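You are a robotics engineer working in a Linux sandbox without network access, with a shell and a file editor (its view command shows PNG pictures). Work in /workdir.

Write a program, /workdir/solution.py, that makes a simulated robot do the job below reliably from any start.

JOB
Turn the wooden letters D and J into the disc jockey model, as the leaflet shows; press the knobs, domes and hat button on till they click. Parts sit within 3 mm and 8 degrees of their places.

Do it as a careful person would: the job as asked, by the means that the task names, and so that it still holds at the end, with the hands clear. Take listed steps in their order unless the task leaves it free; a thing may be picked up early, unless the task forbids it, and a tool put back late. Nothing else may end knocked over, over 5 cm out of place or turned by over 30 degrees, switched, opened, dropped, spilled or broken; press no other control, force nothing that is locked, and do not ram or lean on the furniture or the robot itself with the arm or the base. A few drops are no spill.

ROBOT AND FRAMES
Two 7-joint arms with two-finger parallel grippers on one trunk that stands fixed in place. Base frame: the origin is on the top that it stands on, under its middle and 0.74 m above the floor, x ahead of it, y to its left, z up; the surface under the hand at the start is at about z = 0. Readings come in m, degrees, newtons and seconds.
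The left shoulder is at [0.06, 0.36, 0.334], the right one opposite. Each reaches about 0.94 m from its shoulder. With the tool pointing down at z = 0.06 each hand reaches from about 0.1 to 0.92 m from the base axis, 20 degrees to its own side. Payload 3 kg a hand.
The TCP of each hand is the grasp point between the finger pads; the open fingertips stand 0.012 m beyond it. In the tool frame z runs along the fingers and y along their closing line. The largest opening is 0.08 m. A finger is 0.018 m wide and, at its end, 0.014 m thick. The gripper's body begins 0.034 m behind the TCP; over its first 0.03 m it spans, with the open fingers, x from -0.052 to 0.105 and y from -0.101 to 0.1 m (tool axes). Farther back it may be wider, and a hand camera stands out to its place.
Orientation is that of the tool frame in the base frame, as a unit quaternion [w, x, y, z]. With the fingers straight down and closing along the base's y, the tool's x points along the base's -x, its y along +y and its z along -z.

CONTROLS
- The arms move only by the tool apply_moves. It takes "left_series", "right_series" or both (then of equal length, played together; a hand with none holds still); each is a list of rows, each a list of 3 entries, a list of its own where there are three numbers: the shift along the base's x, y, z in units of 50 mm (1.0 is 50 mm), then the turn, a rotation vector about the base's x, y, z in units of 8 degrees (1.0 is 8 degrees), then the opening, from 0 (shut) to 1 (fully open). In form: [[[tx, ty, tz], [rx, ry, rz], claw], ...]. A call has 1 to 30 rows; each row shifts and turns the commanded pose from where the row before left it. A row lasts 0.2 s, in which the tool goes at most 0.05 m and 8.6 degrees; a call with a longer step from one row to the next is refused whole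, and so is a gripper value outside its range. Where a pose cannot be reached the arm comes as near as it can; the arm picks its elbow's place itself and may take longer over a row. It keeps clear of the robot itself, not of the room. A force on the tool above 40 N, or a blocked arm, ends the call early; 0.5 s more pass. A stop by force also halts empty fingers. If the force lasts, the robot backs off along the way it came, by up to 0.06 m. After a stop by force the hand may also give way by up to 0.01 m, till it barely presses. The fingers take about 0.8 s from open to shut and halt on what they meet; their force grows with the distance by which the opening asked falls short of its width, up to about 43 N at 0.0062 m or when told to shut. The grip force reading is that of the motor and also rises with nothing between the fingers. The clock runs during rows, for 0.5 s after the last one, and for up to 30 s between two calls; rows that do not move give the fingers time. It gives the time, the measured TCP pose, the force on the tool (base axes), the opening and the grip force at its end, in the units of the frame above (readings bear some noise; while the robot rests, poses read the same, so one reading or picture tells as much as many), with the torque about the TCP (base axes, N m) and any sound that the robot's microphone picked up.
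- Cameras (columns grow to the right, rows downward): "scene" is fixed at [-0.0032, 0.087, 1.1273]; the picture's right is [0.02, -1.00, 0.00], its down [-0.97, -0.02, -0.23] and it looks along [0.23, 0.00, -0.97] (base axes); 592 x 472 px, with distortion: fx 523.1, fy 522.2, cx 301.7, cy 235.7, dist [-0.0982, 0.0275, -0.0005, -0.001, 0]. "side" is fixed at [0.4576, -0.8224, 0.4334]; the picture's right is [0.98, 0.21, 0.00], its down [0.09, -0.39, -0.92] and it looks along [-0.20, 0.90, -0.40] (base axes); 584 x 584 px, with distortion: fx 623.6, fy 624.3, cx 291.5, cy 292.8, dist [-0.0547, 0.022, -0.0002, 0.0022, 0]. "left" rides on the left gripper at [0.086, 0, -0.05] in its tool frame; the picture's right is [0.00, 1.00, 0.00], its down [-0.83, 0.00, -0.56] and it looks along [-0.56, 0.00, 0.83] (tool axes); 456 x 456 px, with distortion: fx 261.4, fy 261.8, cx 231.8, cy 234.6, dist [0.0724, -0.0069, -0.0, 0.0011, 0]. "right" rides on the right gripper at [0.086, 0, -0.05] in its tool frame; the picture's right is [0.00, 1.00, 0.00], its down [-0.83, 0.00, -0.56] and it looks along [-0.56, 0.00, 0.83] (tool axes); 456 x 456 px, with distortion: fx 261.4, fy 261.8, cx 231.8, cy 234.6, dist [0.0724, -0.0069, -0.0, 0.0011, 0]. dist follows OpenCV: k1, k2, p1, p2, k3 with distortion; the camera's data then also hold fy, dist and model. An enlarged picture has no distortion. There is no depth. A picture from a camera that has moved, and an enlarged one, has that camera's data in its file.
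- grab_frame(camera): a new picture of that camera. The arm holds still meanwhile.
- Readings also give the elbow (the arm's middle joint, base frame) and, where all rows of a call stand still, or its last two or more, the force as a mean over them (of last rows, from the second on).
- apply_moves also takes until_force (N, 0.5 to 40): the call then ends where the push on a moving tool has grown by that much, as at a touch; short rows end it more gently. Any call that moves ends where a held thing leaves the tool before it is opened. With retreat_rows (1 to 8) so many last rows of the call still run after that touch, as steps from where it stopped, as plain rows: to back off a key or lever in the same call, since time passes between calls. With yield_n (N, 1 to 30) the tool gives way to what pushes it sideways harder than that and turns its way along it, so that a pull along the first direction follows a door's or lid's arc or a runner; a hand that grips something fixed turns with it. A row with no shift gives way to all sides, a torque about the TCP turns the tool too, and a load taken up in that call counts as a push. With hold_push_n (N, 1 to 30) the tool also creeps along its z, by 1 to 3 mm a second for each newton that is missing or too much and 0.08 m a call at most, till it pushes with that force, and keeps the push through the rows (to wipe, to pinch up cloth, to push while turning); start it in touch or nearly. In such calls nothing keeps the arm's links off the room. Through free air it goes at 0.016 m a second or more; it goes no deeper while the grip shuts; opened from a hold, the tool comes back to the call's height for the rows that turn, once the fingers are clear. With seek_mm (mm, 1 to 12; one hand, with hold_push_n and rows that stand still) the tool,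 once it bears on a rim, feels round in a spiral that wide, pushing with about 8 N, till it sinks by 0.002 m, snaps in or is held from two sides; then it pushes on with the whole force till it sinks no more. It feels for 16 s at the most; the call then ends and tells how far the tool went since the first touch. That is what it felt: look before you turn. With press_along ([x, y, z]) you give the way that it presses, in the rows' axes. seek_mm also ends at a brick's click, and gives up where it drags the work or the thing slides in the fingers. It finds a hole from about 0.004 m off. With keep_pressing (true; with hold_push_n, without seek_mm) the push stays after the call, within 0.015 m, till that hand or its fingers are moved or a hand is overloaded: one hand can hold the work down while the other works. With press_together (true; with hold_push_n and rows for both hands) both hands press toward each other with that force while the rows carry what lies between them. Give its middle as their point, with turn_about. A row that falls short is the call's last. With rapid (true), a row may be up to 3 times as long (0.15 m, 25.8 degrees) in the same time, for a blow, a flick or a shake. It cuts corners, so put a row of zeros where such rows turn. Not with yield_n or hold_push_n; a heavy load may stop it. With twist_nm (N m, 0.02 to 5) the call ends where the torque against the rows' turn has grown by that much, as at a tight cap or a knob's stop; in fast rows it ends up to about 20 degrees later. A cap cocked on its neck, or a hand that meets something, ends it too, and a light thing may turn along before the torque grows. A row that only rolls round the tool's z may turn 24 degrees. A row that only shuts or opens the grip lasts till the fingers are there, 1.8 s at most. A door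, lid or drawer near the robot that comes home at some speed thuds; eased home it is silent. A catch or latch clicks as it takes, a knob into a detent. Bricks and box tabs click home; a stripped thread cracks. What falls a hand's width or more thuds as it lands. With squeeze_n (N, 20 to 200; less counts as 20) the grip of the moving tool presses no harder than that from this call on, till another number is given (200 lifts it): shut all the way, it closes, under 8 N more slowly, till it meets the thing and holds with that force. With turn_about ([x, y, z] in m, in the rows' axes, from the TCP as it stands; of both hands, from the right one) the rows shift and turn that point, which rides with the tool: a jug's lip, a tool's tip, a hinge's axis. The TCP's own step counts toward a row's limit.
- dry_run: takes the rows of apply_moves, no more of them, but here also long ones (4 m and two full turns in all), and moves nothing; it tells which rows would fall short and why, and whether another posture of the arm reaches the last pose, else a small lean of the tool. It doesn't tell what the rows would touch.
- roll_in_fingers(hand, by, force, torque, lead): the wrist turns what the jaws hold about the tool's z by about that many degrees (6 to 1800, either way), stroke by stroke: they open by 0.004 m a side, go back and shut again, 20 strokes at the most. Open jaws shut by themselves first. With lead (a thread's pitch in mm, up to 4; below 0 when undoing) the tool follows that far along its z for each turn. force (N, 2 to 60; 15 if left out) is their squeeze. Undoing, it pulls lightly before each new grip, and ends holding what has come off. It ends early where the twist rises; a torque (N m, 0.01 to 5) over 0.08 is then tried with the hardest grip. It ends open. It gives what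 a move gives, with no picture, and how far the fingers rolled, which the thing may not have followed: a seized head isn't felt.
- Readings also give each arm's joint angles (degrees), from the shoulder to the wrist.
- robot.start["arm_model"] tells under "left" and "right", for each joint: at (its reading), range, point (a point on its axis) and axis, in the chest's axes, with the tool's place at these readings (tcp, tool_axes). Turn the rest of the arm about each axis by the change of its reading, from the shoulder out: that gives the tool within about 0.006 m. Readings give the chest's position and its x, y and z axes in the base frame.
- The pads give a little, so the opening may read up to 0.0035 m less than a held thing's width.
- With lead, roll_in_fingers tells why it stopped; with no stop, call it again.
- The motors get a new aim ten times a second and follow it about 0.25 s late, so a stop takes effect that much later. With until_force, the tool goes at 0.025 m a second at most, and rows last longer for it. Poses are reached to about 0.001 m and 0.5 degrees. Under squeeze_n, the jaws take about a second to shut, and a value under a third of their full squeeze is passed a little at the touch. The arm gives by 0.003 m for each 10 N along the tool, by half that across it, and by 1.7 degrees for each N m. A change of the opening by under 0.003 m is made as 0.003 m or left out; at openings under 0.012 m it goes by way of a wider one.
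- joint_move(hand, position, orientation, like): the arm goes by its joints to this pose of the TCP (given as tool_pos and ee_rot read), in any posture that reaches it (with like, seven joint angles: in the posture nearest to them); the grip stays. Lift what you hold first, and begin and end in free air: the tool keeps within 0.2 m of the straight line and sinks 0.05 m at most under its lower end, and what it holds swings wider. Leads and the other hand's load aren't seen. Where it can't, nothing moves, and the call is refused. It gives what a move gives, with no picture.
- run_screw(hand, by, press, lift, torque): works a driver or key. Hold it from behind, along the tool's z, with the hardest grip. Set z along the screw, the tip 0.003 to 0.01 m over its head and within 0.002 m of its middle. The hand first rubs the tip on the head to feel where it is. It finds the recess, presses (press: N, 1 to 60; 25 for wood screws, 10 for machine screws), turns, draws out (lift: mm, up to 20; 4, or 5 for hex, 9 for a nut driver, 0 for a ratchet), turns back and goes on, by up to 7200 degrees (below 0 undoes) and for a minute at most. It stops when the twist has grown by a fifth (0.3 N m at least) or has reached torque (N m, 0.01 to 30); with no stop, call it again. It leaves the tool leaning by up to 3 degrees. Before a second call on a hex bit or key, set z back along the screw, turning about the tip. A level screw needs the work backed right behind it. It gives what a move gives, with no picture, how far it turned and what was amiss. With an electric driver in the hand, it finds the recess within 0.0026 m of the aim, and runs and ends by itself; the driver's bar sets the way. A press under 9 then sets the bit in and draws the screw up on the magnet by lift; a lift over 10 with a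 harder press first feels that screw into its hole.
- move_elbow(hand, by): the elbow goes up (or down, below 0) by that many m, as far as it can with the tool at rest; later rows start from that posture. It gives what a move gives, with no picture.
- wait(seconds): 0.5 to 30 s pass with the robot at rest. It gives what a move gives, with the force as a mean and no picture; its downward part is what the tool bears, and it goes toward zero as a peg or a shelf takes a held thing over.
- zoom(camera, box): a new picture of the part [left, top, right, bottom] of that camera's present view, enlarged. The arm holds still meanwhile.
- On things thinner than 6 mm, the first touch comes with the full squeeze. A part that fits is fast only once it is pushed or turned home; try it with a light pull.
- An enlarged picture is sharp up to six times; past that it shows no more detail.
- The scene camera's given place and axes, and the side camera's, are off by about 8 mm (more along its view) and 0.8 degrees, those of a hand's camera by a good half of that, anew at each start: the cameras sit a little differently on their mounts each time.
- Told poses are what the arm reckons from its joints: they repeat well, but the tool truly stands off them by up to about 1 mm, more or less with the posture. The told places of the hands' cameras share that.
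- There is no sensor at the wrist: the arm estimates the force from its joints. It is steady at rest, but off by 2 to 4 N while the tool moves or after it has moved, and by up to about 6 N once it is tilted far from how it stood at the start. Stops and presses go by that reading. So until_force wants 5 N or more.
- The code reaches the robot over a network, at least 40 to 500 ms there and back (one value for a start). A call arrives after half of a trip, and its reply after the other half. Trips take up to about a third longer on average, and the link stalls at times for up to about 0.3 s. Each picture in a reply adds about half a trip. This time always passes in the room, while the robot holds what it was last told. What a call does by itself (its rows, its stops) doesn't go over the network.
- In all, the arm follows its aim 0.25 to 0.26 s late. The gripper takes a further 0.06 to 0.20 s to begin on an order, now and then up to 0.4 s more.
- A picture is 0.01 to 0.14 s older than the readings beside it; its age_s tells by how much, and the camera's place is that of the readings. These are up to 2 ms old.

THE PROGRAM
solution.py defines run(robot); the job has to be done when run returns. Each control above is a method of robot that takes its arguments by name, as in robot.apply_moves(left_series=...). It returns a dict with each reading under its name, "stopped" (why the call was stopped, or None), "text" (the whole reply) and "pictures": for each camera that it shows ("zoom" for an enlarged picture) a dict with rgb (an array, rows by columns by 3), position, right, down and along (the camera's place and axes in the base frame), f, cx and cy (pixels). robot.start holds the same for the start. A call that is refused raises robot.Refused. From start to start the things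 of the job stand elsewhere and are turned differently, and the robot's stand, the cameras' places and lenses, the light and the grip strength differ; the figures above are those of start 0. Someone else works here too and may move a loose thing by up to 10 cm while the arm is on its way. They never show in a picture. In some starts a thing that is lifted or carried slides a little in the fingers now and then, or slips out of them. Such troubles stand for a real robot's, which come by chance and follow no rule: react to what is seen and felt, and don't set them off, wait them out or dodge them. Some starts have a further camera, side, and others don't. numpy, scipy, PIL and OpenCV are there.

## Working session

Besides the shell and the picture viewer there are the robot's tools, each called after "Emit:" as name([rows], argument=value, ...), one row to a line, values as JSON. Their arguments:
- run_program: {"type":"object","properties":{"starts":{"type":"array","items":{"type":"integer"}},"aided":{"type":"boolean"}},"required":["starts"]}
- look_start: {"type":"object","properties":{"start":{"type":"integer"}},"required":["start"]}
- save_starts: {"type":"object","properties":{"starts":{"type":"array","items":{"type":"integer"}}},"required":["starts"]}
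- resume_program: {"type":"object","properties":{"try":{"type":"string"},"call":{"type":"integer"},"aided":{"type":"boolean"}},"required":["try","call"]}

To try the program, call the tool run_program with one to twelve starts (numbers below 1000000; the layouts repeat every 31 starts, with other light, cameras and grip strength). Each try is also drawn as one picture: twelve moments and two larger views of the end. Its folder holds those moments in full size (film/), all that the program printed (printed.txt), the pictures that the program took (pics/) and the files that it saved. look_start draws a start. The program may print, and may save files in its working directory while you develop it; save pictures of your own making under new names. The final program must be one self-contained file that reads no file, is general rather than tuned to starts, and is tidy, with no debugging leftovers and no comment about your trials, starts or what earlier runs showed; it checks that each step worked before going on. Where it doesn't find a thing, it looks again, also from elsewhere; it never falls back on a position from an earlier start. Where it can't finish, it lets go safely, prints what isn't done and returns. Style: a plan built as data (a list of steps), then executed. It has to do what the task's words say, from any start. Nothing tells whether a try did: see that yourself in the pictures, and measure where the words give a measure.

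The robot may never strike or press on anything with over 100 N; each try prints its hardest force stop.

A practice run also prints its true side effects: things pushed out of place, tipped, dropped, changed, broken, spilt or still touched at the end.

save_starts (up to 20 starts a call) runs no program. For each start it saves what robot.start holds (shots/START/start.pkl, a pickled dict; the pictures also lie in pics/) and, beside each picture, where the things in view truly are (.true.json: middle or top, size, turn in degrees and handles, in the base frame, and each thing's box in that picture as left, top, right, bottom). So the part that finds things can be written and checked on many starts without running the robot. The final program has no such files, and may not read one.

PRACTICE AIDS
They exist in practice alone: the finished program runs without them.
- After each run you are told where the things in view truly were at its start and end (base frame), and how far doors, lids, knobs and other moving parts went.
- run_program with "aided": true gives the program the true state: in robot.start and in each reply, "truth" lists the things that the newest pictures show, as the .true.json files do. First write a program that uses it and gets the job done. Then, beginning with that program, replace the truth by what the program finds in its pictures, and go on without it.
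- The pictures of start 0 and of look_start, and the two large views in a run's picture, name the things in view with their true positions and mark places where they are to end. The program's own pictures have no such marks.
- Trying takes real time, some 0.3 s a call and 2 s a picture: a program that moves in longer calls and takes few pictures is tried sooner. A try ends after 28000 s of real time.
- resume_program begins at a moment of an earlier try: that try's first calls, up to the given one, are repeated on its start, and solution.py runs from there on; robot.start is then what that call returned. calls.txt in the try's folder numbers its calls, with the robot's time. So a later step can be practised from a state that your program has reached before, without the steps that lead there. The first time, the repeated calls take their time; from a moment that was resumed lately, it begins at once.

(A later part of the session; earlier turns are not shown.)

```bash
cd /workdir; cat src/80_work.py src/90_run.py
```

```text
# ----------------------------------------------------------------------------
# Taking a part, and leaving it
# ----------------------------------------------------------------------------

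TOUCH_FORCE, GENTLE_FORCE, FIRM_FORCE, CLICK_FORCE = 5, 9, 18, 31
STIFFNESS = 3200  # of the arm, in N/m
HOME = 0.0025     # a push that ends within this of its goal has got there


class Watch:
    """Follows a group of bodies through the pictures of one approach."""

    def __init__(self, cell, name, bodies, prior, pivot):
        self.cell, self.name, self.bodies, self.prior, self.pivot = cell, name, bodies, prior, pivot
        self.views, self.motion = [], np.eye(4)

    def add(self, view):
        self.views.append(view)
        bodies = [body.moved(self.motion) for body in self.bodies]
        fit = fit_edges([(view, bodies) for view in self.views], self.cell.near(self.pivot, without=self.bodies), self.prior,
                        WIDE_REACHES if len(self.views) < 3 else WIDE_REACHES[1:], 300, pivot=carry(self.motion, self.pivot))
        self.motion = fit.motion @ self.motion
        say('   watch', diff(frame(pos=self.pivot), self.motion @ frame(pos=self.pivot)), 'share %.2f last %.2f of %.0f' % (fit.share, fit.last_share, fit.support[-1, 1]), 'sd', (np.sqrt(np.diag(fit.covariance))[:3] / MM).round(2))  #D
        keep(view, [body.moved(self.motion) for body in self.bodies], self.cell.near(self.pivot, without=self.bodies))  #D
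        if fit.refutes(0.72 * self.cell.least_share):
            raise Setback(f'the {self.name} is not where it was')


def without_spin(part, motion):
    """The part after a motion, but not spun about its axis if it is round."""
    moved = part.moved(motion)
    if part.kind.turns == ROUND:
        moved.pose[:3, :3] = rot_onto(part.pose[:3, 2], moved.pose[:3, 2]) @ part.pose[:3, :3]
    return moved


def see_load(hand, around=np.zeros((0, 3))):
    """Takes a picture of the load and of some points, and finds how it sits in the fingers: as gripped, or slid."""
    view = hand.zoom_on(np.vstack([hand.load.moved(hand.pose).cloud, around]), 0.02 if len(around) else 0.012)
    view.riders.pop()
    gripped, pivot = hand.gripped.moved(view.tool), view.tool[:3, 3]

    def fitted(part, shift, angle, reaches):
        fit = fit_edges([(view, [part])], (), spread(shift, angle, view.tool), reaches, 300, 0.05, pivot=pivot)
        return fit, without_spin(part, fit.motion)

    def slid(part):
        return fitted(part, (5, 0.4, 5), (5, 15, 5), (9, 6) + WIDE_REACHES)

    firm, loose = fitted(gripped, (0.6, 0.3, 0.6), (1, 2.5, 1), (2.5,) + FINE_REACHES), slid(gripped)
    fit, part = loose if loose[0].share > firm[0].share + 0.1 else firm
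    if fit.refutes(0.75):
        motions = hand.cell.rng.normal(0, [5 * MM, 0, 5 * MM, 10 * DEG, 40 * DEG, 10 * DEG], (24, 6))
        starts = view.tool @ nudged(np.eye(4), motions, np.zeros(3)) @ hand.gripped.pose
        best = max((slid(Body(part.kind, pose)) for pose in starts), key=lambda option: option[0].evidence)
        fit, part = best if best[0].evidence > max(1.25 * fit.evidence, 15) else (fit, part)
    view.riders.append(part)
    hand.load = part.moved(inverse(view.tool))
    say('   load', diff(hand.gripped.pose, hand.load.pose), 'firm %.2f slid %.2f got %.2f of %.0f' % (firm[0].share, loose[0].share, fit.share, fit.support[0, 1]))  #D
    keep(view, [part], [])  #D
    if not alike(part.kind, hand.load.pose, hand.gripped.pose, 2 * MM, 4 * DEG):
        hand.gripped = hand.load
    hand.load_in_doubt = fit.refutes(hand.cell.least_share) or fit.support[0, 1] < 25
    return view


def close_in(cell, move):
    """Brings a hand to a part, picture by picture, and strikes it off the loose ones; gives it as last seen."""
    hand, lane = move.hand, move.lanes[0]
    say('nudge' if lane.slide.any() else 'take', desc(move.part), hand.side, 'cost %.2f' % move.cost, 'w %.0f' % (lane.width / MM), 'lean', *('%.0f' % (np.arccos(np.clip(-l.pose[2, 2], -1, 1)) / DEG) for l in move.lanes), (lane.slide / MM).round() if lane.slide.any() else '' if move.target.final else 'aside')  #D
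    hand.grip(lane.width + SLACK)
    hand.enter(lane)
    cell.loose.remove(move.part)
    part = lane.part
    watch = Watch(cell, 'part', [part], spread((4, 4, 1.5), (2, 2, 6)), part.centre)
    for distance in (STANDOFF, 0, None):
        watch.add(hand.zoom_on(part.cloud, 0.012))
        part = flattened(without_spin(lane.part, watch.motion))
        if distance is not None:
            if not lane.allows(part.pose @ lane.grasp):
                cell.loose.append(part)
                raise NoWay('the part lies otherwise than planned for')
            hand.creep(backed(part.pose @ lane.grasp, distance))
    return part


def take(cell, move):
    """Picks up a part and lifts it into free air. If that fails, the part is left to be found anew."""
    hand, lane, part = move.hand, move.lanes[0], close_in(cell, move)
    hand.grip(0)
    miss = inverse(hand.pose) @ part.pose @ lane.grasp
    say('   miss', diff(np.eye(4), miss), 'width %.1f force %.0f' % (hand.opening / MM, hand.reading('grip_force')), hand.reading('contact_force'))  #D
    if not -PAD_GIVE < hand.opening - lane.width < 2 * MM:
        hand.grip(lane.width + SLACK)
        raise Setback('the fingers did not close on the part')
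    kept = frame(turn(1, vector_of(miss[:3, :3])[1]), miss[:3, 3] * [1, 0, 1])
    hand.load = hand.gripped = Body(part.kind, kept @ inverse(lane.grasp))
    hand.load_width, hand.misfits = lane.width, 0
    hand.trail = [shifted(hand.pose, lane.ways[1][-1][:3, 3] - lane.pose[:3, 3])]
    hand.glide(shifted(hand.pose, 6 * MM * UP), 0.02)
    hand.back_out()
    see_load(hand)


def let_go(hand, lane):
    """Opens the fingers and draws them back; gives the part as it was left."""
    part, hand.load = hand.load.moved(hand.pose), None
    hand.grip(lane.width + SLACK)
    offset = hand.pose[:3, 3] - lane.pose[:3, 3]
    hand.trail = [frame(hand.pose[:3, :3], lane.ways[1][-1][:3, 3] + offset)]
    hand.glide(backed(hand.pose), 0.03)
    return part


def push(hand, goal, force):
    """Pushes down to a pose until a force has built up, and eases off; gives how far short of the pose it ended."""
    aim = shifted(goal, -(force / STIFFNESS + MM) * UP)
    stopped = hand.glide(aim, 0.012, until_force=force)
    reached = hand.pose
    say('   push %d' % force, bool(stopped), diff(goal, reached), hand.reading('contact_force'), sounds(hand.cell))  #D
    if not stopped:
        hand.play(hand.rows(reached[:3, 3] - aim[:3, 3], np.zeros(3), 2))
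    return reached[2, 3] - goal[2, 3]


def wiggle(hand):
    """Leans on the load and stirs it by a millimetre, so that it slips off the bevel of its peg."""
    sinking = -GENTLE_FORCE / STIFFNESS * UP
    aim, ring = hand.pose[:3, 3] + sinking, turn(2, np.arange(12) * 60 * DEG) @ (1.2 * MM * X)
    shifts = np.diff([0 * X, sinking, *(sinking + ring), sinking], axis=0)
    if not hand.play([row for shift in shifts for row in hand.rows(shift, np.zeros(3), 2)])['stopped']:
        say('   wiggle', ((hand.pose[:3, 3] - aim) / MM).round(2), hand.reading('contact_force'))  #D
        hand.play(hand.rows(hand.pose[:3, 3] - aim, np.zeros(3), 2))


def footing(cell, step):
    """The stage and the parts on which a step's part stands, directly or not."""
    names = set(step.after)
    for earlier in PLAN[::-1]:
        if earlier.name in names:
            names.update(earlier.after)
    return [body for body in cell.model if body.step is None or body.step.name in names]


def line_up(cell, hand, step, lane):
    """Brings the load to just over its peg, picture by picture; gives the tool's pose with the part home."""
    hand.enter(lane)
    seat, depth = lane.part.pose, step.depth * MM
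    watch = Watch(cell, 'model', footing(cell, step), spread((3, 3, 1.5), (0.3, 0.3, 1.5)), seat[:3, 3])
    for height in (18 * MM, 5 * MM, 1 * MM):
        watch.add(see_load(hand, carry(seat, np.outer([0, depth], Z))))
        seat = level(watch.motion, watch.pivot) @ lane.part.pose
        goal = seat @ inverse(hand.load.pose)
        if hand.load_in_doubt:
            raise NoWay('it is not clear how the part sits in the fingers')
        if not lane.allows(goal):
            break
        if hand.pose[2, 3] > goal[2, 3] + depth + height:
            hand.creep(shifted(goal, (depth + height) * UP))
    cell.move_model(watch.motion, watch.pivot)
    if not lane.allows(goal):
        raise NoWay('the part or the model has shifted')
    return goal


def fit_on(cell, hand, step, lane):
    """Pushes the load home on its peg, no harder than it takes, lets go and looks at it."""
    def push_on(force):
        return push(hand, shifted(hand.pose, (goal[2, 3] - hand.pose[2, 3]) * UP), force)

    hand.misfits += 1
    goal, snaps = line_up(cell, hand, step, lane), cell.snaps
    hand.trail.append(hand.pose)
    on_peg = step.depth * MM - HOME if step.clicks else max(HOME, 0.3 * step.depth * MM)
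    short = push(hand, goal, GENTLE_FORCE)
    for force in (GENTLE_FORCE, FIRM_FORCE):
        if short > on_peg:
            wiggle(hand)
            short = push_on(force)
    if short > on_peg:
        raise Setback('the part does not go home')
    if step.clicks and cell.snaps == snaps:
        push_on(FIRM_FORCE)
    let_go(hand, lane)
    cell.model.append(step.body(cell.model[0]))
    if cell.snaps > snaps:
        cell.pressed.add(step)
    view = hand.zoom_on(cell.model[-1].cloud, 0.02)
    hand.back_out()
    if not cell.verify(cell.model[-1], [view]):
        raise Setback('the part does not sit as it should')


def press(cell, move):
    """Presses on a part with the shut fingertips until it clicks or is down on its seat; gives a picture of it after."""
    hand, lane, step, snaps = move.hand, move.lanes[0], move.part.step, cell.snaps
    hand.grip(0)
    hand.enter(lane)
    watch = Watch(cell, 'model', footing(cell, step), spread((3, 3, 1.5), (0.3, 0.3, 1.5)), move.part.centre)
    for distance in (STANDOFF, 0):
        watch.add(hand.zoom_on(move.part.cloud, 0.03))
        above = level(watch.motion, watch.pivot) @ lane.pose
        hand.creep(backed(above, distance))
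    cell.move_model(watch.motion, watch.pivot)
    hand.trail.append(hand.pose)
    for force in (CLICK_FORCE, CLICK_FORCE + 6) if step.clicks else (GENTLE_FORCE, FIRM_FORCE):
        down = abs(push(hand, shifted(above, -HOVER * UP), force)) < HOME
        if cell.snaps > snaps or down and not step.clicks:
            break
    hand.back_out()
    if cell.snaps == snaps and not down:
        raise Setback('the part does not press home')
    return hand.zoom_on(move.part.cloud, 0.02)


def press_home(cell, part):
    """Presses a part home and checks it. One that needn't click is only checked if the fingers can't get at it."""
    move = plan_press(cell, part)
    if not move.lanes and part.step.clicks:
        raise NoWay('there is no way to press on the part')
    views = [press(cell, move)] if move.lanes else []
    cell.pressed.add(part.step)
    if not cell.verify(part, views):
        raise Setback('the part does not sit as it should')


def nudge(cell, move):
    """Pushes a part over the table with a fingertip; it is then to be found anew."""
    hand, lane, part = move.hand, move.lanes[0], close_in(cell, move)
    hand.glide(shifted(hand.pose, lane.slide), 0.025, until_force=GUARD_FORCE)
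    say('   nudged', diff(lane.pose, hand.pose), hand.reading('contact_force'), sounds(cell))  #D
    eased = shifted(hand.pose, -3 * MM * unit(lane.slide))
    hand.trail = [shifted(eased, (lane.ways[1][-1][2, 3] - eased[2, 3]) * UP), eased]
    hand.shunned.append(lane.pose)
    cell.cast_doubt(part.centre + lane.slide)
    hand.back_out()


def set_down(cell, hand, lane):
    """Lowers the load onto a free spot until it touches and lets go; it is then to be found anew."""
    hand.enter(lane)
    see_load(hand)
    goal = lane.part.pose @ inverse(hand.load.pose)
    goal = goal if lane.allows(goal) and not hand.load_in_doubt else lane.pose
    hand.trail.append(hand.pose)
    if not hand.glide(shifted(goal, 0.012 * UP), 0.025, until_force=GUARD_FORCE):
        push(hand, goal, TOUCH_FORCE)
    cell.cast_doubt(let_go(hand, lane).centre)
    hand.back_out()


# ----------------------------------------------------------------------------
# Carrying out the plan
# ----------------------------------------------------------------------------

ATTEMPTS = (16, 24)  # for each step, in the first pass over the plan and by the end of the second


def prepare(cell):
    """Finds the table, how the hands' cameras sit, the stage and the parts."""
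    if not cell.hands[-1].calibrated:
        cell.first_look()
        for hand in cell.hands:
            hand.calibrate()
    views = cell.survey()
    cell.find_furniture(views)
    if not cell.model:
        raise NoWay('the stage was not found')
    cell.identify(views, cell.table_middle, TABLE[1] / 2)
    if cell.missing():
        cell.review_table()


def clear_up(cell):
    """Brings the hands into free air, and looks again wherever something has gone wrong."""
    for hand in cell.hands:
        hand.back_out()
    if not cell.model:
        prepare(cell)
    while cell.doubts and cell.in_time:
        cell.review(cell.doubts.pop())


def deliver(cell, hand, step):
    """Fits a hand's load in its place if that can be done as it is held; else puts it down."""
    lane = None
    if step and hand.load.kind is step.kind and hand.misfits < 3 and not hand.load_in_doubt:
        lane = lane_to(hand, final_target(cell, step))
    if lane:
        fit_on(cell, hand, step, lane)
    else:
        set_down(cell, hand, lane_aside(hand))


def carry_out(cell, move, step):
    """Pushes a part, or takes it and leaves it at its target."""
    if move.lanes[0].slide.any():
        nudge(cell, move)
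        return
    take(cell, move)
    if not move.target.final and move.part.kind is step.kind:
        cell.stops[step] += 1
    lane = not move.target.final and not move.hand.load_in_doubt and lane_to(move.hand, move.target)
    if lane:
        set_down(cell, move.hand, lane)
    else:
        deliver(cell, move.hand, step)


def advance(cell, step):
    """Does the next thing that a step calls for. A part that has fallen on the stage is taken before its twin."""
    holding, parts = [hand for hand in cell.hands if hand.load], [part for part in cell.loose if part.kind is step.kind]
    if holding:
        deliver(cell, holding[0], step)
    elif cell.placed(step):
        press_home(cell, cell.placed(step))
    elif parts:
        fallen = [part for part in parts if cell.floor_under(part.centre) > 10 * MM]
        carry_out(cell, plan_rescue(cell, step) or plan_fetch(cell, step, fallen or parts), step)
    else:
        cell.attempts[step] += 4
        cell.review_table()


def attempt(cell, name, action, *arguments):
    """Tries an action; notes what went wrong, if anything, so that the next attempt goes another way."""
    try:
        clear_up(cell)
        action(cell, *arguments)
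        return True
    except Exception as trouble:
        say('TROUBLE', name, repr(trouble), '' if isinstance(trouble, Setback) else traceback.format_exc())  #D
        print(f'{name}: {trouble}')
        cell.note_setback(look_again=not isinstance(trouble, NoWay))
        return False


def work_on(cell, step):
    """Advances a step, unless a new look has shown that it is done or that an earlier one isn't."""
    if step is cell.next_step():
        advance(cell, step)


def assemble(cell):
    """Works through the plan, always on the first step that is open; looks the model over at the end."""
    for cell.patience in ATTEMPTS:
        for _ in range(3):
            while step := cell.next_step():
                say('==', step.name, cell.attempts[step])  #D
                attempt(cell, step.name, work_on, step)
                cell.attempts[step] += 1
                if cell.done(step):
                    cell.forget_setbacks()
                    checkpoint(cell, 's%d' % PLAN.index(step))  #D
            if not cell.in_time or attempt(cell, 'inspection', Cell.inspect) and not cell.next_step():
                break
        if all(map(cell.done, PLAN)):
            return


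def finish(cell):
    """Puts down what is still held, and takes the hands out of the way."""
    for hand in cell.hands:
        if hand.load:
            deliver(cell, hand, None)
    for hand in cell.hands:
        hand.park()


def run(robot):
    cell = resumed(robot) or Cell(robot)  #D
    cell = Cell(robot)  #F
    if any(attempt(cell, 'finding the things', clear_up) for _ in range(4)):
        checkpoint(cell, 'stock')  #D
        assemble(cell)
        any(attempt(cell, 'finishing', finish) for _ in range(4))
    undone = [step.name for step in PLAN if not cell.done(step)]
    print('Not done: ' + ', '.join(undone) if undone else 'The disc jockey model is complete.')
    say('END', undone, 'rss', __import__('resource').getrusage(0).ru_maxrss // 1024)  #D
```

```bash
cd /workdir; cat src/25_kit.py; sed -n 100,145p src/70_cell.py
```

```text
# ----------------------------------------------------------------------------
# The kit. A part's frame lies in the mouth of its socket, with z up and -y to the front.
# ----------------------------------------------------------------------------

ROUND = 24
X, Y, Z = np.eye(3)
STAGE_TOP = 18


@dataclass(eq=False)
class Kind:
    """A sort of thing: its look, how many turns about z leave it the same, and where fingers can pinch it."""
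    pieces: list
    turns: int = 1
    pinches: list = ()  # (closing axis, width, places), in millimetres
    label: str = None   # the colour of a small mark that gives it away

    @cached_property
    def shape(self):
        return Shape(self.pieces)

    @cached_property
    def volume(self):
        return sum(ConvexHull(points * MM).volume for colour, points in self.pieces if colour == self.pieces[0][0])

    @property
    def colour(self):
        return COLOUR_INDEX[self.pieces[0][0]]

    @property
    def symmetries(self):
        return frame(turn(2, np.arange(self.turns) * 2 * np.pi / self.turns))

    @cached_property
    def middle(self):
        """The centre of its weight."""
        grid = self.shape.low + np.ptp(self.shape.corners, axis=0) * (np.argwhere(np.ones((15, 15, 15))) + 0.5) / 15
        return grid[self.shape.depth(grid) < 0].mean(0)

    def standing(self, rot):
        """The pose in which it touches a level top when turned so, with its weight over the origin."""
        corners = (self.shape.corners - self.middle) @ rot.T
        return frame(rot, -corners[:, 2].min() * UP - rot @ self.middle)

    @cached_property
    def rests(self):
        """The poses in which it lies firmly on a level top; the most upright first."""
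        found = []
        for x, y, z, _ in sorted(ConvexHull(self.shape.corners - self.middle).equations, key=lambda face: -face[3]):
            rot = rot_onto((0, np.hypot(x, y), z) if self.turns == ROUND else (x, y, z), -UP)
            if all(rot[2] @ other[2, :3] < np.cos(8 * DEG) for other in found):
                pose = self.standing(rot)
                corners, height = carry(pose, self.shape.corners), carry(pose, self.middle)[2]
                foot = corners[corners[:, 2] < 0.35 * MM, :2]
                if len(foot) > 2 and ConvexHull(foot, qhull_options='QJ').equations[:, 2].max() < -0.12 * height:
                    found.append(pose)
        return np.array(sorted(found, key=lambda pose: -pose[2, 2]))

    def tipped(self, rest):
        """Poses tipped a little out of a rest, from which it drops back into it."""
        for axis in (X, -X, Y, -Y):
            poses = [self.standing(rot_of(axis * angle * DEG) @ rest[:3, :3]) for angle in (15, 22, 25)]
            if np.all(np.diff(carry(np.array(poses), self.middle)[:, 2]) > 0):
                yield poses[0]


@dataclass(eq=False)
class Body:
    kind: Kind
    pose: np.ndarray
    step: object = None  # the step of the plan that has put it in its place

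    @property
    def shape(self):
        return self.kind.shape

    @cached_property
    def centre(self):
        return carry(self.pose, self.shape.centre)

    @property
    def cloud(self):
        return carry(self.pose, self.shape.cloud)

    def moved(self, by):
        return Body(self.kind, by @ self.pose, self.step)

    def move(self, by):
        self.pose, self.centre = by @ self.pose, carry(by, self.centre)


def painted(colour, *pieces):
    return [(colour, piece) for piece in pieces]


def both_sides(piece, by=(0, 0, 0)):
    return [(piece + by) * [side, 1, 1] for side in (1, -1)]


def round_socket(radius):
    return painted('hole', patch(radius + 1.1, 0, -1))


def slot(width, depth):
    return painted('hole', slab(width + 2.2, depth + 2.2, (-0.03, 0)))


def round_rod(start, end, shares, degrees):
    """Pinches on a rod of 10 mm, at shares of its length and turned round it by so many degrees."""
    way = np.subtract(end, start)
    ring = rot_of(np.outer(np.array(degrees) * DEG, unit(way))) @ unit(np.cross(way, UP))
    return [(axis, 10, start + np.outer(shares, way)) for axis in ring]


def cone(radius, z, rim, dot):
    return [(colour, upright(patch(r, 0, layer) + (0, z, 0), -20))
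            for colour, r, layer in (('grey', radius, 1), ('black', radius - rim, 2), ('grey', dot, 3))]


def letter_j():
    bend = np.linspace(180, 270, 7)
    outer = [(-23, 27)] + arc((-9, 14), 14, bend) + arc((9, 14), 14, bend + 90) + [(23, 45)]
    inner = [(-11, 27)] + arc((-6, 18), 5, bend) + arc((6, 18), 5, bend + 90) + [(11, 45)]
    return band(outer, inner, 20) + [block((-14, 23), (-10, 10), (45, 54))]


def letter_d():
    bend = np.linspace(0, 180, 17)
    outer, inner = arc((0, 8.8), (26, 25.9), bend), arc((0, 10), (14.1, 15.1), bend)
    return band(outer, inner, 20) + [prism([(-26, 0), (26, 0), outer[0], inner[0], inner[-1], outer[-1]], 20)]


def headband():
    outer = [(34, -42)] + arc((0, -25.7), (34, 34.3), np.linspace(0, 77, 9))
    inner = [(28.5, -42)] + arc((0, -25.7), (28.5, 28.7), np.linspace(0, 75, 9))
    cup = lathe([(11, 28.5), (13, 30.5), (13, 37.5), (10, 40.5)], 24)[:, ::-1] - 50 * Z
    return [half for piece in band(outer, inner, 12) + [cup] for half in both_sides(piece)]


def toy_arm(path):
    return (painted('green', slab(16, 18, (0, 13))) + painted('wood', *limb(path, 5), ball(path[-1], 6))
            + slot(7, 7))


REACHING_PATH = [(-3.4, -11.2, 6), (-14, -26, 6), (-15.2, -48, 6)]
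RAISED_PATH = [(10.9, 0, 7), (22.8, 0, 9.7), (24.9, 0, 12.4), (24, 0, 38)]

STAGE_PEGS = Kind(painted('wood', *both_sides(peg(3, STAGE_TOP, 11, 1), (43, -42, 0)),
                          *(tenon(18, 8, STAGE_TOP, 10.2, 1.1) + (x, y, 0) for x, y in ((-96, 30), (0, 24), (96, 30)))))
STAGE = Kind(painted('wood', slab(248.8, 158.8, (0, STAGE_TOP))) + STAGE_PEGS.pieces)
LEG = Kind(painted('white', lathe([(12, 0), (12, 40)])) + painted('wood', peg(3, 40, 21, 1.2)) + round_socket(3),
           ROUND, [(X, 24, [(0, 0, z) for z in (30, 20, 10)])])
DESK = Kind(painted('yellow', slab(136, 54, (0, 10))) + painted('wood', tenon(8, 18, 10, 7, 1.2))
            + painted('hole', *both_sides(patch(3.25, 10), 43 * X), *both_sides(patch(4.2, 0, -1), 43 * X)),
            2, [(Y, 54, [(x, 0, 6) for x in (0, 20, 45)]), (Z, 10, [(58, 0, 5), (20, 18, 5), (20, -18, 5)])])
RECORD = Kind(painted('black', lathe([(21, 0), (21, 9)], 48)) + painted('yellow', patch(8.1, 9))
              + painted('black', patch(4.5, 9, 2)), ROUND, [(X, 42, [(0, 0, 6)]), (Z, 9, [(14, 0, 4.5)])], 'yellow')
MIXER = Kind(painted('purple', slab(28, 48, (0, 14)))
             + painted('wood', *(peg(2.5, 14, 7, 1) + y * Y for y in (-13, 13))) + slot(8, 18),
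             2, [(Y, 48, [(0, 0, 7)]), (X, 28, [(0, 0, 7), (0, 14, 7)])])
KNOB = Kind(painted('orange', lathe([(7, 0), (7, 13.5), (5.5, 15)])) + round_socket(2.5),
            ROUND, [(X, 14, [(0, 0, 9), (0, 0, 5)])])
TROUSERS = Kind(painted('blue', slab(38, 24, (0, 46))) + painted('wood', tenon(18, 8, 46, 10, 1.2)) + slot(18, 8)
                + painted('white', *(shoe for y in (-12, 12) for shoe in both_sides(upright(np.vstack(
                    [patch(3, 0) + (x, 4, 0) for x in (4.5, 15)]), y)))),
                2, [(X, 38, [(0, 0, z) for z in (36, 23, 10)]),
                    (Y, 24, [(x, 0, z) for x in (0, 10) for z in (36, 23, 10)]), (Z, 56, [(0, 0, 28)])])
SHIRT = Kind(painted('green', prism([(19, 0), (36, 17), (36, 24), (-36, 24), (-36, 17), (-19, 0)], 24),
                     slab(35, 24, (24, 39)))
             + painted('wood', tenon(14, 8, 39, 9, 1.1), *both_sides(tenon(7, 7, 24, 10, 1.1), 27 * X)) + slot(18, 8),
             2, [(Y, 24, [(0, 0, 30), (0, 0, 19), (0, 0, 8), (22, 0, 16)]), (X, 72, [(0, 0, 20.5)]),
                 (Z, 48, [(0, 0, 24)])])
REACHING_ARM = Kind(toy_arm(REACHING_PATH), 1, [(X, 16, [(0, 1, 7)]), (Z, 13, [(0, 1, 6.5)])]
                    + round_rod(*REACHING_PATH[:2], [0.45], (0, 15, -15))
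                    + round_rod(*REACHING_PATH[1:], [0.45], (0, 15, -15, 30, -30, 68, -72, 90))
                    + [(turn(2, yaw * DEG) @ turn(1, roll * DEG) @ X, 12, REACHING_PATH[2:])
                       for yaw in (0, 25, -25) for roll in (0, 15, -15)])
RAISED_ARM = Kind(toy_arm(RAISED_PATH), 1, [(Y, 18, [(0, 0, 7), (3, 0, 7)]), (Z, 13, [(-2, 0, 6.5)]), (X, 38, [(11, 0, 10)])]
                  + round_rod(*RAISED_PATH[2:], (0.5, 0.63), (0, 79, 101, 90, 60, 120, 30, 150)))
HEAD = Kind(painted('orange', *letter_j()) + painted('wood', tenon(14, 8, 54, 7, 1.2)) + slot(14, 8), 1,
            [(Y, 20, [(0, 0, 49), (16, 0, 47), (17, 0, 30), (0, 0, 7), (-16, 0, 17)]), (X, 46, [(0, 0, 20)]),
             (X, 12, [(17, 0, 33)]), (Z, 61, [(0, 0, 30.5)])])
HAT = Kind(painted('red', *letter_d()) + painted('wood', tenon(7, 7, 34, 9, 1), peg(2.5, 43, 7, 1)) + slot(14, 8), 2,
           [(Y, 20, [(0, 0, 29), (18, 0, 16), (0, 0, 5)]), (X, 52, [(0, 0, 5)])])
HEADPHONES = Kind(painted('teal', slab(18, 16, (0, 8.7)), *headband()) + painted('hole', slab(7.6, 7.6, (-0.03, 8.73))),
                  2, [(Y, 16, [(0, 0, 4.5)]), (X, 68, [(0, 0, -28)]), (Y, 12, [(22, 0, -3.5), (31, 0, -26)]),
                      (X, 5.5, [(31.2, 0, -27)]),
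                      (unit(X + Z), 6, [(22, 0, -3.5)]), (X, 12, [(34.5, 0, -50)]), (Y, 26, [(34, 0, -50)])])
BUTTON = Kind(painted('white', lathe([(7.5, 0), (7.5, 11.5), (6, 13)])) + round_socket(2.5),
              ROUND, [(X, 15, [(0, 0, 7)])])
SPEAKER = Kind(painted('black', slab(44, 40, (0, 62))) + painted('wood', peg(3, 62, 8, 1.2)) + slot(18, 8)
               + cone(16.1, 21, 2.3, 4.9) + cone(7.8, 47, 1.1, 2.4),
               1, [(axis, width, [(0, 0, z) for z in (50, 31, 12)]) for axis, width in ((X, 44), (Y, 40))])
DOME = Kind(painted('pink', lathe([(12, 0), (12, 13.4), (10.8, 18.5), (9, 21.2), (6.1, 24)]))
            + round_socket(3), ROUND, [(X, 24, [(0, 0, 8)])])

FINGER = Kind(painted('black', block((-8.8, 8.8), (0, 9.5), (-5.8, 9.5)))
              + painted('white', block((-8.8, 8.8), (9.5, 14.4), (-5.8, 9.5)), np.vstack(
                  [block((-8.4, 8.4), (8.2, 15.8), (-5.8,)), block((-12.2, 12.2), (20.5, 28.5), (-30,))])))
        return 4 * MM * (self.refusals % 3)

    @property
    def least_share(self):
        """How much of a thing's outline a picture has to show; less once it was looked for again and again."""
        return max(0.66 - 0.05 * self.setbacks, 0.4)

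    # -- the lie of things

    @property
    def bodies(self):
        return self.mounts + self.furniture + self.model + self.loose

    @contextmanager
    def supposing(self, model, loose):
        actual, self.model, self.loose = (self.model, self.loose), model, loose
        try:
            yield
        finally:
            self.model, self.loose = actual

    def near(self, point, distance=0.2, without=()):
        return [body for body in self.bodies
                if body not in without and norm(body.centre - point) < body.shape.radius + distance]

    def space(self, hand, other_q=None, more=(), without=()):
        other = hand.other
        pose = other.pose if other_q is None else other.chain.tool(other_q)
        riding = other.riding_balls()
        balls = np.vstack([other.balls(other_q), np.c_[carry(pose, riding[:, :3]), riding[:, 3]]])
        balls[:len(BALLS), 3] += 0.015 * (BALL_LINK > 2)
        balls = np.vstack([balls] + [arm.chain.keep_out + [0, 0, 0, self.berth] for arm in self.hands])
        bodies = [body for body in self.bodies if body not in without] + list(more)
        return Space(bodies, self.cloth, self.corner - self.doubt, balls)

    def floor_under(self, points):
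        """The height of the table, a board or the stage under each point."""
        floor = np.zeros(points.shape[:-1])
        for body in self.furniture + self.model[:1]:
            corners = body.shape.corners[:8]
            over = box_distance(carry(inverse(body.pose), points)[..., :2], corners.min(0)[:2], corners.max(0)[:2]) < 0
            floor = np.maximum(floor, over * corners[:, 2].max())
        return floor

    def on_holder(self, part):
        """Whether a part sits on one of the right board's pegs."""
```

```bash
cd /workdir; grep -n -i "button" runs/037_start50/log.txt | cut -c1-220 | head -70; ls runs | tail -40
```

```text
27:[ 186| 499|  63|96]    examine BUTTON(366,-366,13.0)y1 views 5 share 0.85 colour 0.93 rival 0.85
28:[ 206| 522|  65|102]    examine BUTTON(366,-365,13.0)y-123 views 7 share 0.86 colour 0.92 rival 0.84
184:[ 682|1332| 144|407]    forget BUTTON(366,-365,13.0)y-123 share 0.24 colour 0.11 [-0.88  0.99 -0.77] mm [12.9 -4.9  0.4] deg
186:[ 682|1348| 146|407]    examine BUTTON(454,-308,7.7)y-150 views 3 share 0.89 colour 0.92 rival 0.99
187:[ 694|1366| 148|411]    examine BUTTON(454,-307,6.2)y-121^178 views 5 share 0.90 colour 0.89 rival 0.82
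299:[1178|2356| 262|656] == hat button 0
300:[1178|2474| 304|656] nudge BUTTON(454,-307,6.2)y-121^178 right cost 1.42 w -8 lean 15 [-20. -12.   0.]
305:[1228|2505| 304|669] == hat button 1
307:[1237|2519| 306|675]    examine BUTTON(438,-315,6.0)y100^180 views 3 share 0.99 colour 0.91 rival 0.91
308:[1252|2535| 308|682]    examine BUTTON(438,-315,7.4)y-102 views 5 share 0.87 colour 0.89 rival 0.99
309:[1264|2546| 310|688]    examine BUTTON(437,-315,7.4)y52 views 7 share 0.86 colour 0.86 rival 1.00
310:[1273|2556| 313|692]    examine BUTTON(437,-315,6.2)y108^180 views 9 share 0.90 colour 0.82 rival 0.98
311:[1273|2637| 353|692] nudge BUTTON(437,-315,6.2)y108^180 right cost 1.51 w 72 lean 0 [-22.  -6.   0.]
316:[1319|2668| 353|703] == hat button 2
318:[1331|2684| 355|710]    examine BUTTON(418,-320,6.0)y-136^179 views 3 share 0.96 colour 0.83 rival 0.92
319:[1339|2692| 357|714]    examine BUTTON(418,-320,6.1)y133^179 views 5 share 0.90 colour 0.82 rival 0.96
320:[1355|2706| 359|719]    examine BUTTON(418,-320,6.1)y134^179 views 7 share 0.87 colour 0.82 rival 0.96
321:[1363|2715| 362|723]    examine BUTTON(418,-320,6.1)y-57^179 views 9 share 0.87 colour 0.80 rival 0.97
322:[1363|2767| 401|723] nudge BUTTON(418,-320,6.1)y-57^179 right cost 1.07 w -8 lean 30 [23.  0.  0.]
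327:[1411|2800| 401|734] == hat button 3
329:[1425|2814| 403|741]    examine BUTTON(437,-320,6.0)y50^175 views 2 share 1.00 colour 0.99 rival 0.85
330:[1438|2827| 404|748]    examine BUTTON(437,-320,6.0)y48^179 views 4 share 0.92 colour 0.82 rival 0.98
331:[1448|2838| 407|753]    examine BUTTON(437,-320,6.2)y-135^179 views 6 share 0.90 colour 0.83 rival 0.96
332:[1461|2852| 410|760]    examine BUTTON(437,-320,7.6)y-135 views 8 share 0.84 colour 0.86 rival 0.99
333:[1461|2854| 412|760] take BUTTON(437,-320,7.6)y-135 right cost 1.87 w 15 lean 0 0 
350:[1514|2978| 413|789] TROUBLE hat button Setback('the part does not go home') 
351:[1514|2978| 413|789] == hat button 4
377:[1590|3164| 421|835] TROUBLE hat button Setback('the part does not go home') 
378:[1590|3164| 421|835] == hat button 5
403:[1654|3321| 429|868] TROUBLE hat button Setback('the part does not go home') 
404:[1654|3321| 429|868] == hat button 6
418:[1713|3408| 436|898] == hat button 7
420:[1730|3422| 437|906]    examine BUTTON(240,78,12.4)y-160^177 views 3 share 0.95 colour 0.91 rival 0.95
421:[1740|3430| 438|910]    examine BUTTON(240,78,12.4)y110^180 views 5 share 0.91 colour 0.86 rival 0.92
422:[1748|3438| 440|914]    examine BUTTON(240,78,12.3)y-136^179 views 7 share 0.90 colour 0.85 rival 0.95
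423:[1761|3449| 442|918]    examine BUTTON(240,78,12.3)y-136^179 views 9 share 0.89 colour 0.85 rival 0.99
424:[1761|3518| 508|918] TROUBLE hat button Setback('there is no way to take the part') 
425:[1761|3518| 508|918] == hat button 10
427:[1802|3585| 548|924] nudge BUTTON(240,78,12.3)y-136^179 left cost -0.03 w -8 lean 15 [-38.   0.   0.]
432:[1849|3616| 549|935] == hat button 11
434:[1858|3625| 550|941]    examine BUTTON(207,78,12.1)y50^178 views 3 share 0.93 colour 0.88 rival 0.96
435:[1866|3633| 552|946]    examine BUTTON(207,78,12.2)y-100^179 views 5 share 0.89 colour 0.86 rival 0.98
436:[1875|3641| 553|950]    examine BUTTON(207,78,12.2)y160^179 views 7 share 0.90 colour 0.86 rival 0.96
437:[1889|3654| 556|955]    examine BUTTON(207,78,12.2)y-143^179 views 9 share 0.88 colour 0.86 rival 0.99
438:[1889|3714| 615|955] take BUTTON(207,78,12.2)y-143^179 left cost 10.04 w 15 lean 30 45 aside
462:[1976|3792| 617|987] == hat button 12
464:[1984|3801| 619|993]    examine BUTTON(224,99,13.8)y-121^85 views 3 share 0.84 colour 0.93 rival 0.92
465:[1996|3810| 620|997]    examine BUTTON(223,100,13.7)y-120^88 views 5 share 0.89 colour 0.93 rival 0.88
466:[1996|3812| 622|997] take BUTTON(223,100,13.7)y-120^88 right cost 1.90 w 15 lean 15 75 
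479:[2044|3867| 624|1027]    verify hat button [ 0.83  0.23 -0.21] mm [ 2.4 -4.3 -0.6] deg views 1 share 0.75 of 43 colour 1.00 rival 0.00
557:[2334|4269| 661|1201]    verify hat button [ 0.12  0.97 -0.02] mm [-0.5  0.8 -0.3] deg views 3 share 0.92 of 240 colour 1.00 rival 0.00
030_start38
030_start39
030_start42
030_start47
030_start57
031_start0
032_start0
032_start31
033_start36
033_start43
033_start44
033_start48
033_start51
033_start59
033_start62
033_start70
034_start0
035_start0
036_start101
036_start105
036_start106
036_start33
036_start34
036_start35
036_start40
036_start41
036_start45
036_start46
037_start49
037_start50
037_start52
037_start53
037_start54
037_start55
037_start56
037_start58
037_start60
037_start61
037_start66
037_start76
```

```bash
cd /workdir; sed -n 1,36p runs/037_start50/log.txt | cut -c1-170; echo ...; grep -n -E "==|take|TROUBLE|review|forget" runs/037_start50/log.txt | sed -n 1,50p | cut -c1-190; sed -n 168,190p runs/037_start50/log.txt | cut -c1-220
```

```text
[  46|  88|   8|58]    stage STAGE(335,-194,14.5)y20 share 0.76
[  46| 120|  12|58]    examine HAT(366,-420,31.6)y20 views 5 share 0.93 colour 0.83 rival 0.06
[  46| 132|  15|58]    examine HEAD(470,-418,37.1)y-151 views 5 share 0.92 colour 0.91 rival 0.56
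[  46| 135|  15|58]    examine KNOB(412,139,13.0)y-116^3 views 4 share 0.90 colour 0.99 rival 0.85
[  68| 155|  17|63]    examine KNOB(412,139,13.4)y-5 views 6 share 0.83 colour 0.84 rival 0.79
[  68| 161|  17|63]    examine KNOB(230,91,13.2)y55 views 5 share 0.92 colour 0.99 rival 0.88
[  83| 178|  18|67]    examine KNOB(230,91,13.5)y54 views 7 share 0.92 colour 1.00 rival 0.85
[  83| 189|  20|67]    examine DESK(305,152,14.0)y90 views 4 share 0.85 colour 0.97 rival 0.85
[  98| 208|  21|71]    examine DESK(305,152,14.1)y90 views 6 share 0.88 colour 0.97 rival 0.82
[  98| 213|  22|71]    examine RECORD(532,250,4.3)y127^3 views 5 share 0.84 colour 0.85 rival 0.81
[ 104| 223|  22|75]    examine RECORD(531,250,4.4)y129 views 7 share 0.83 colour 0.83 rival 0.81
[ 104| 227|  23|75]    examine RECORD(523,142,4.3)y154 views 5 share 0.96 colour 0.84 rival 0.71
[ 104| 241|  25|75]    examine SHIRT(241,-455,30.3)y-90 views 6 share 0.90 colour 0.79 rival 0.43
[ 104| 267|  30|75]    examine REACHIN(407,-708,37.0)y-41^77 views 5 share 0.59 colour 0.40 rival 0.89
[ 125| 333|  38|81]    examine REACHIN(410,-671,20.1)y-65^111 views 8 share 0.45 colour 0.44 rival -0.70
[ 125| 357|  43|81]    examine RAISED_(470,-340,26.3)y83^20 views 6 share 0.90 colour 0.95 rival 0.37
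[ 125| 367|  45|81]    examine REACHIN(257,-536,12.7)y-90 views 4 share 0.93 colour 0.97 rival 0.42
[ 125| 374|  46|81]    examine HEADPHO(363,-598,25.1)y-26^68 views 7 share 0.88 colour 0.82 rival -0.05
[ 125| 385|  48|81]    examine TROUSER(557,-504,28.9)y134 views 5 share 0.91 colour 0.87 rival 0.44
[ 125| 390|  49|81]    examine MIXER(237,284,9.9)y-22 views 4 share 0.96 colour 0.80 rival 0.80
[ 125| 394|  50|81]    examine DOME(342,-49,5.6)y91^178 views 6 share 0.87 colour 0.89 rival 0.99
[ 165| 435|  53|89]    examine DOME(342,-48,12.7)y93 views 8 share 0.88 colour 0.92 rival 0.61
[ 165| 442|  55|89]    examine DOME(374,80,18.9)y152 views 7 share 0.89 colour 0.93 rival 0.80
[ 186| 471|  58|96]    examine DOME(374,80,18.9)y148 views 9 share 0.89 colour 0.95 rival 0.57
[ 186| 484|  60|96]    examine LEG(365,148,37.0)y-10 views 9 share 0.97 colour 0.90 rival 0.70
[ 186| 493|  62|96]    examine LEG(416,-51,30.9)y179 views 5 share 0.93 colour 0.93 rival 0.52
[ 186| 499|  63|96]    examine BUTTON(366,-366,13.0)y1 views 5 share 0.85 colour 0.93 rival 0.85
[ 206| 522|  65|102]    examine BUTTON(366,-365,13.0)y-123 views 7 share 0.86 colour 0.92 rival 0.84
[ 206| 534|  67|102]    examine SPEAKER(423,217,40.9)y60 views 5 share 0.94 colour 0.98 rival 0.80
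[ 206| 545|  69|102]    examine SPEAKER(440,25,41.1)y-90 views 4 share 0.99 colour 0.93 rival 0.81
[ 223| 570|  72|109]    examine SPEAKER(440,25,41.2)y-90 views 6 share 0.99 colour 0.94 rival 0.77
[ 223| 571|  72|109] == left desk leg 0
[ 223| 614|  85|109] take LEG(365,148,37.0)y-10 left cost 0.74 w 24 lean 15 15 
[ 254| 640|  85|118]    watch [0.05 0.01 0.46] mm [-0.2 -0.2 -2.1] deg share 0.98 last 0.98 of 146 sd [0.31 0.33 0.47]
[ 256| 644|  86|120]    watch [-0.07 -0.07  0.34] mm [-0.3 -0.2 -3.2] deg share 0.98 last 0.98 of 144 sd [0.22 0.23 0.31]
[ 259| 647|  86|122]    watch [ 0.01 -0.12  0.3 ] mm [-0.2 -0.2 -3.4] deg share 0.93 last 0.84 of 159 sd [0.18 0.2  0.25]
...
32:[ 223| 571|  72|109] == left desk leg 0
33:[ 223| 614|  85|109] take LEG(365,148,37.0)y-10 left cost 0.74 w 24 lean 15 15 
47:[ 282| 690|  87|139] == right desk leg 0
48:[ 282| 694|  89|139] take LEG(416,-51,30.9)y179 left cost 0.78 w 24 lean 0 0 
62:[ 315| 747|  90|165] == desk top 0
63:[ 315| 754|  93|165] take DESK(305,152,14.1)y90 left cost 1.94 w 54 lean 15 15 
77:[ 352| 794|  95|191] == left record 0
78:[ 352| 799|  98|191] take RECORD(531,250,4.4)y129 left cost 1.08 w 42 lean 0 0 
92:[ 390| 844| 100|219] == right record 0
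93:[ 390| 850| 102|219] take RECORD(523,142,4.3)y154 left cost 1.15 w 42 lean 0 0 
107:[ 428| 897| 103|247] == mixer 0
108:[ 428| 909| 108|247] take MIXER(237,284,9.9)y-22 right cost 2.38 w 48 lean 15 15 
122:[ 479| 979| 111|279] == rear knob 0
123:[ 479| 984| 113|279] take KNOB(412,139,13.4)y-5 left cost 1.03 w 14 lean 15 15 
138:[ 527|1054| 116|313] == front knob 0
139:[ 527|1055| 117|313] take KNOB(230,91,13.5)y54 left cost 0.90 w 14 lean 15 15 
154:[ 564|1114| 119|342] == front knob 1
158:[ 584|1152| 120|357] == trousers 0
159:[ 584|1163| 124|357] take TROUSER(557,-504,28.9)y134 right cost 1.08 w 38 lean 15 15 
173:[ 630|1218| 126|387] == shirt 0
174:[ 630|1278| 141|387] take SHIRT(241,-455,30.3)y-90 right cost 1.98 w 72 lean 45 45 
181:[ 668|1314| 142|401] TROUBLE shirt Setback('a part has slipped out of the right hand') 
182:[ 668|1314| 142|401] == shirt 1
183:[ 668|1314| 142|401] review [ 0.312 -0.376  0.   ]
184:[ 682|1332| 144|407]    forget BUTTON(366,-365,13.0)y-123 share 0.24 colour 0.11 [-0.88  0.99 -0.77] mm [12.9 -4.9  0.4] deg
188:[ 694|1443| 173|411] take SHIRT(362,-314,16.1)y88^90 right cost 7.23 w 48 lean 23 30 aside
196:[ 784|1602| 187|439] == shirt 2
197:[ 784|1602| 187|439] review [0.281 0.166 0.   ]
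199:[ 804|1627| 193|447] take SHIRT(280,165,17.8)y-0^90 right cost 2.20 w 72 lean 30 60 
213:[ 859|1687| 195|477] == reaching arm 0
214:[ 859|1852| 232|477] take REACHIN(257,-536,12.7)y-90 right cost 6.52 w 16 lean 15 15 aside
222:[ 935|1926| 234|502] == reaching arm 1
223:[ 935|1926| 234|502] review [0.374 0.364 0.   ]
225:[ 956|1961| 239|512] take REACHIN(375,364,6.5)y-120 left cost 2.56 w 10 lean 15 15 
239:[1002|2012| 240|540] == raised arm 0
240:[1002|2025| 243|540] take RAISED_(470,-340,26.3)y83^20 right cost 1.60 w 10 lean 18 2 
254:[1046|2078| 245|570] == J head 0
255:[1046|2088| 248|570] take HEAD(470,-418,37.1)y-151 right cost 1.21 w 20 lean 0 0 
269:[1082|2134| 249|597] == D hat 0
270:[1082|2149| 253|597] take HAT(366,-420,31.6)y20 right cost 2.27 w 20 lean 0 0 
284:[1136|2233| 257|628] == headphones 0
285:[1136|2242| 259|628] take HEADPHO(363,-598,25.1)y-26^68 right cost 2.33 w 68 lean 9 75 
299:[1178|2356| 262|656] == hat button 0
305:[1228|2505| 304|669] == hat button 1
306:[1228|2505| 304|669] review [ 0.434 -0.318  0.   ]
316:[1319|2668| 353|703] == hat button 2
317:[1319|2668| 353|703] review [ 0.415 -0.32   0.   ]
327:[1411|2800| 401|734] == hat button 3
328:[1411|2800| 401|734] review [ 0.441 -0.321  0.   ]
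333:[1461|2854| 412|760] take BUTTON(437,-320,7.6)y-135 right cost 1.87 w 15 lean 0 0 
[ 620|1203| 126|379]    watch [ 1.87  1.53 -1.17] mm [-0.4 -0.  -0.4] deg share 0.82 last 0.98 of 27 sd [0.28 0.36 0.61]
[ 622|1206| 126|381]    load [ 0.06 -0.13 -0.25] mm [ 0.1  0.1 -0.1] deg firm 1.00 slid 1.00 got 1.00 of 248
[ 622|1206| 126|381]    watch [ 1.82  1.53 -1.18] mm [-0.5 -0.  -0.3] deg share 0.84 last 0.00 of 0 sd [0.28 0.35 0.6 ]
[ 625|1211| 126|383]    push 9 True [0.18 0.19 0.94] mm [ 0.  -0.1  0.2] deg [-0.7 -0.8  4.1] []
[ 630|1218| 126|387]    verify trousers [0.12 0.1  0.57] mm [-0.1 -0.1 -0.1] deg views 1 share 0.91 of 277 colour 0.82 rival 0.00
[ 630|1218| 126|387] == shirt 0
[ 630|1278| 141|387] take SHIRT(241,-455,30.3)y-90 right cost 1.98 w 72 lean 45 45 
[ 652|1292| 142|392]    watch [-0.23  0.12  0.39] mm [ 0.  -0.1  0. ] deg share 0.99 last 0.99 of 327 sd [0.32 0.3  0.42]
[ 656|1296| 142|394]    watch [-0.15  0.27  0.46] mm [ 0.1 -0.1  0. ] deg share 0.98 last 0.98 of 318 sd [0.22 0.22 0.28]
[ 659|1299| 142|396]    watch [-0.19  0.31  0.42] mm [ 0.  -0.1  0. ] deg share 0.98 last 0.97 of 393 sd [0.18 0.18 0.22]
[ 661|1302| 142|397]    miss [-0.41  0.41  0.03] mm [ 0.   0.3 -0.1] deg width 72.2 force 42 [ 0.8  2.4 -2.5]
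[ 664|1308| 142|400]    load [-0.07 -0.04  0.01] mm [-0.  -0.2 -0. ] deg firm 0.95 slid 0.95 got 0.95 of 393
[ 668|1314| 142|401]    stopped right stopped (right hand): the held thing left the tool; the commanded pose is now the measured one [ 0.312 -0.376  0.157] [-1.6  1.  -0.8] [ 0.46 -0.14 -0.27 -2.76 -0.44  1.9  -0.26]
[ 668|1314| 142|401] TROUBLE shirt Setback('a part has slipped out of the right hand') 
[ 668|1314| 142|401] == shirt 1
[ 668|1314| 142|401] review [ 0.312 -0.376  0.   ]
[ 682|1332| 144|407]    forget BUTTON(366,-365,13.0)y-123 share 0.24 colour 0.11 [-0.88  0.99 -0.77] mm [12.9 -4.9  0.4] deg
[ 682|1342| 146|407]    examine SHIRT(362,-314,16.1)y88^90 views 3 share 0.92 colour 0.93 rival 0.28
[ 682|1348| 146|407]    examine BUTTON(454,-308,7.7)y-150 views 3 share 0.89 colour 0.92 rival 0.99
[ 694|1366| 148|411]    examine BUTTON(454,-307,6.2)y-121^178 views 5 share 0.90 colour 0.89 rival 0.82
[ 694|1443| 173|411] take SHIRT(362,-314,16.1)y88^90 right cost 7.23 w 48 lean 23 30 aside
[ 733|1469| 175|418]    watch [-0.28  0.27  0.4 ] mm [ 0.2 -0.2 -0. ] deg share 0.96 last 0.96 of 264 sd [0.31 0.31 0.39]
[ 737|1472| 175|420]    watch [-0.34  0.3   0.36] mm [ 0.1 -0.3 -0. ] deg share 0.97 last 0.98 of 256 sd [0.22 0.22 0.26]
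```

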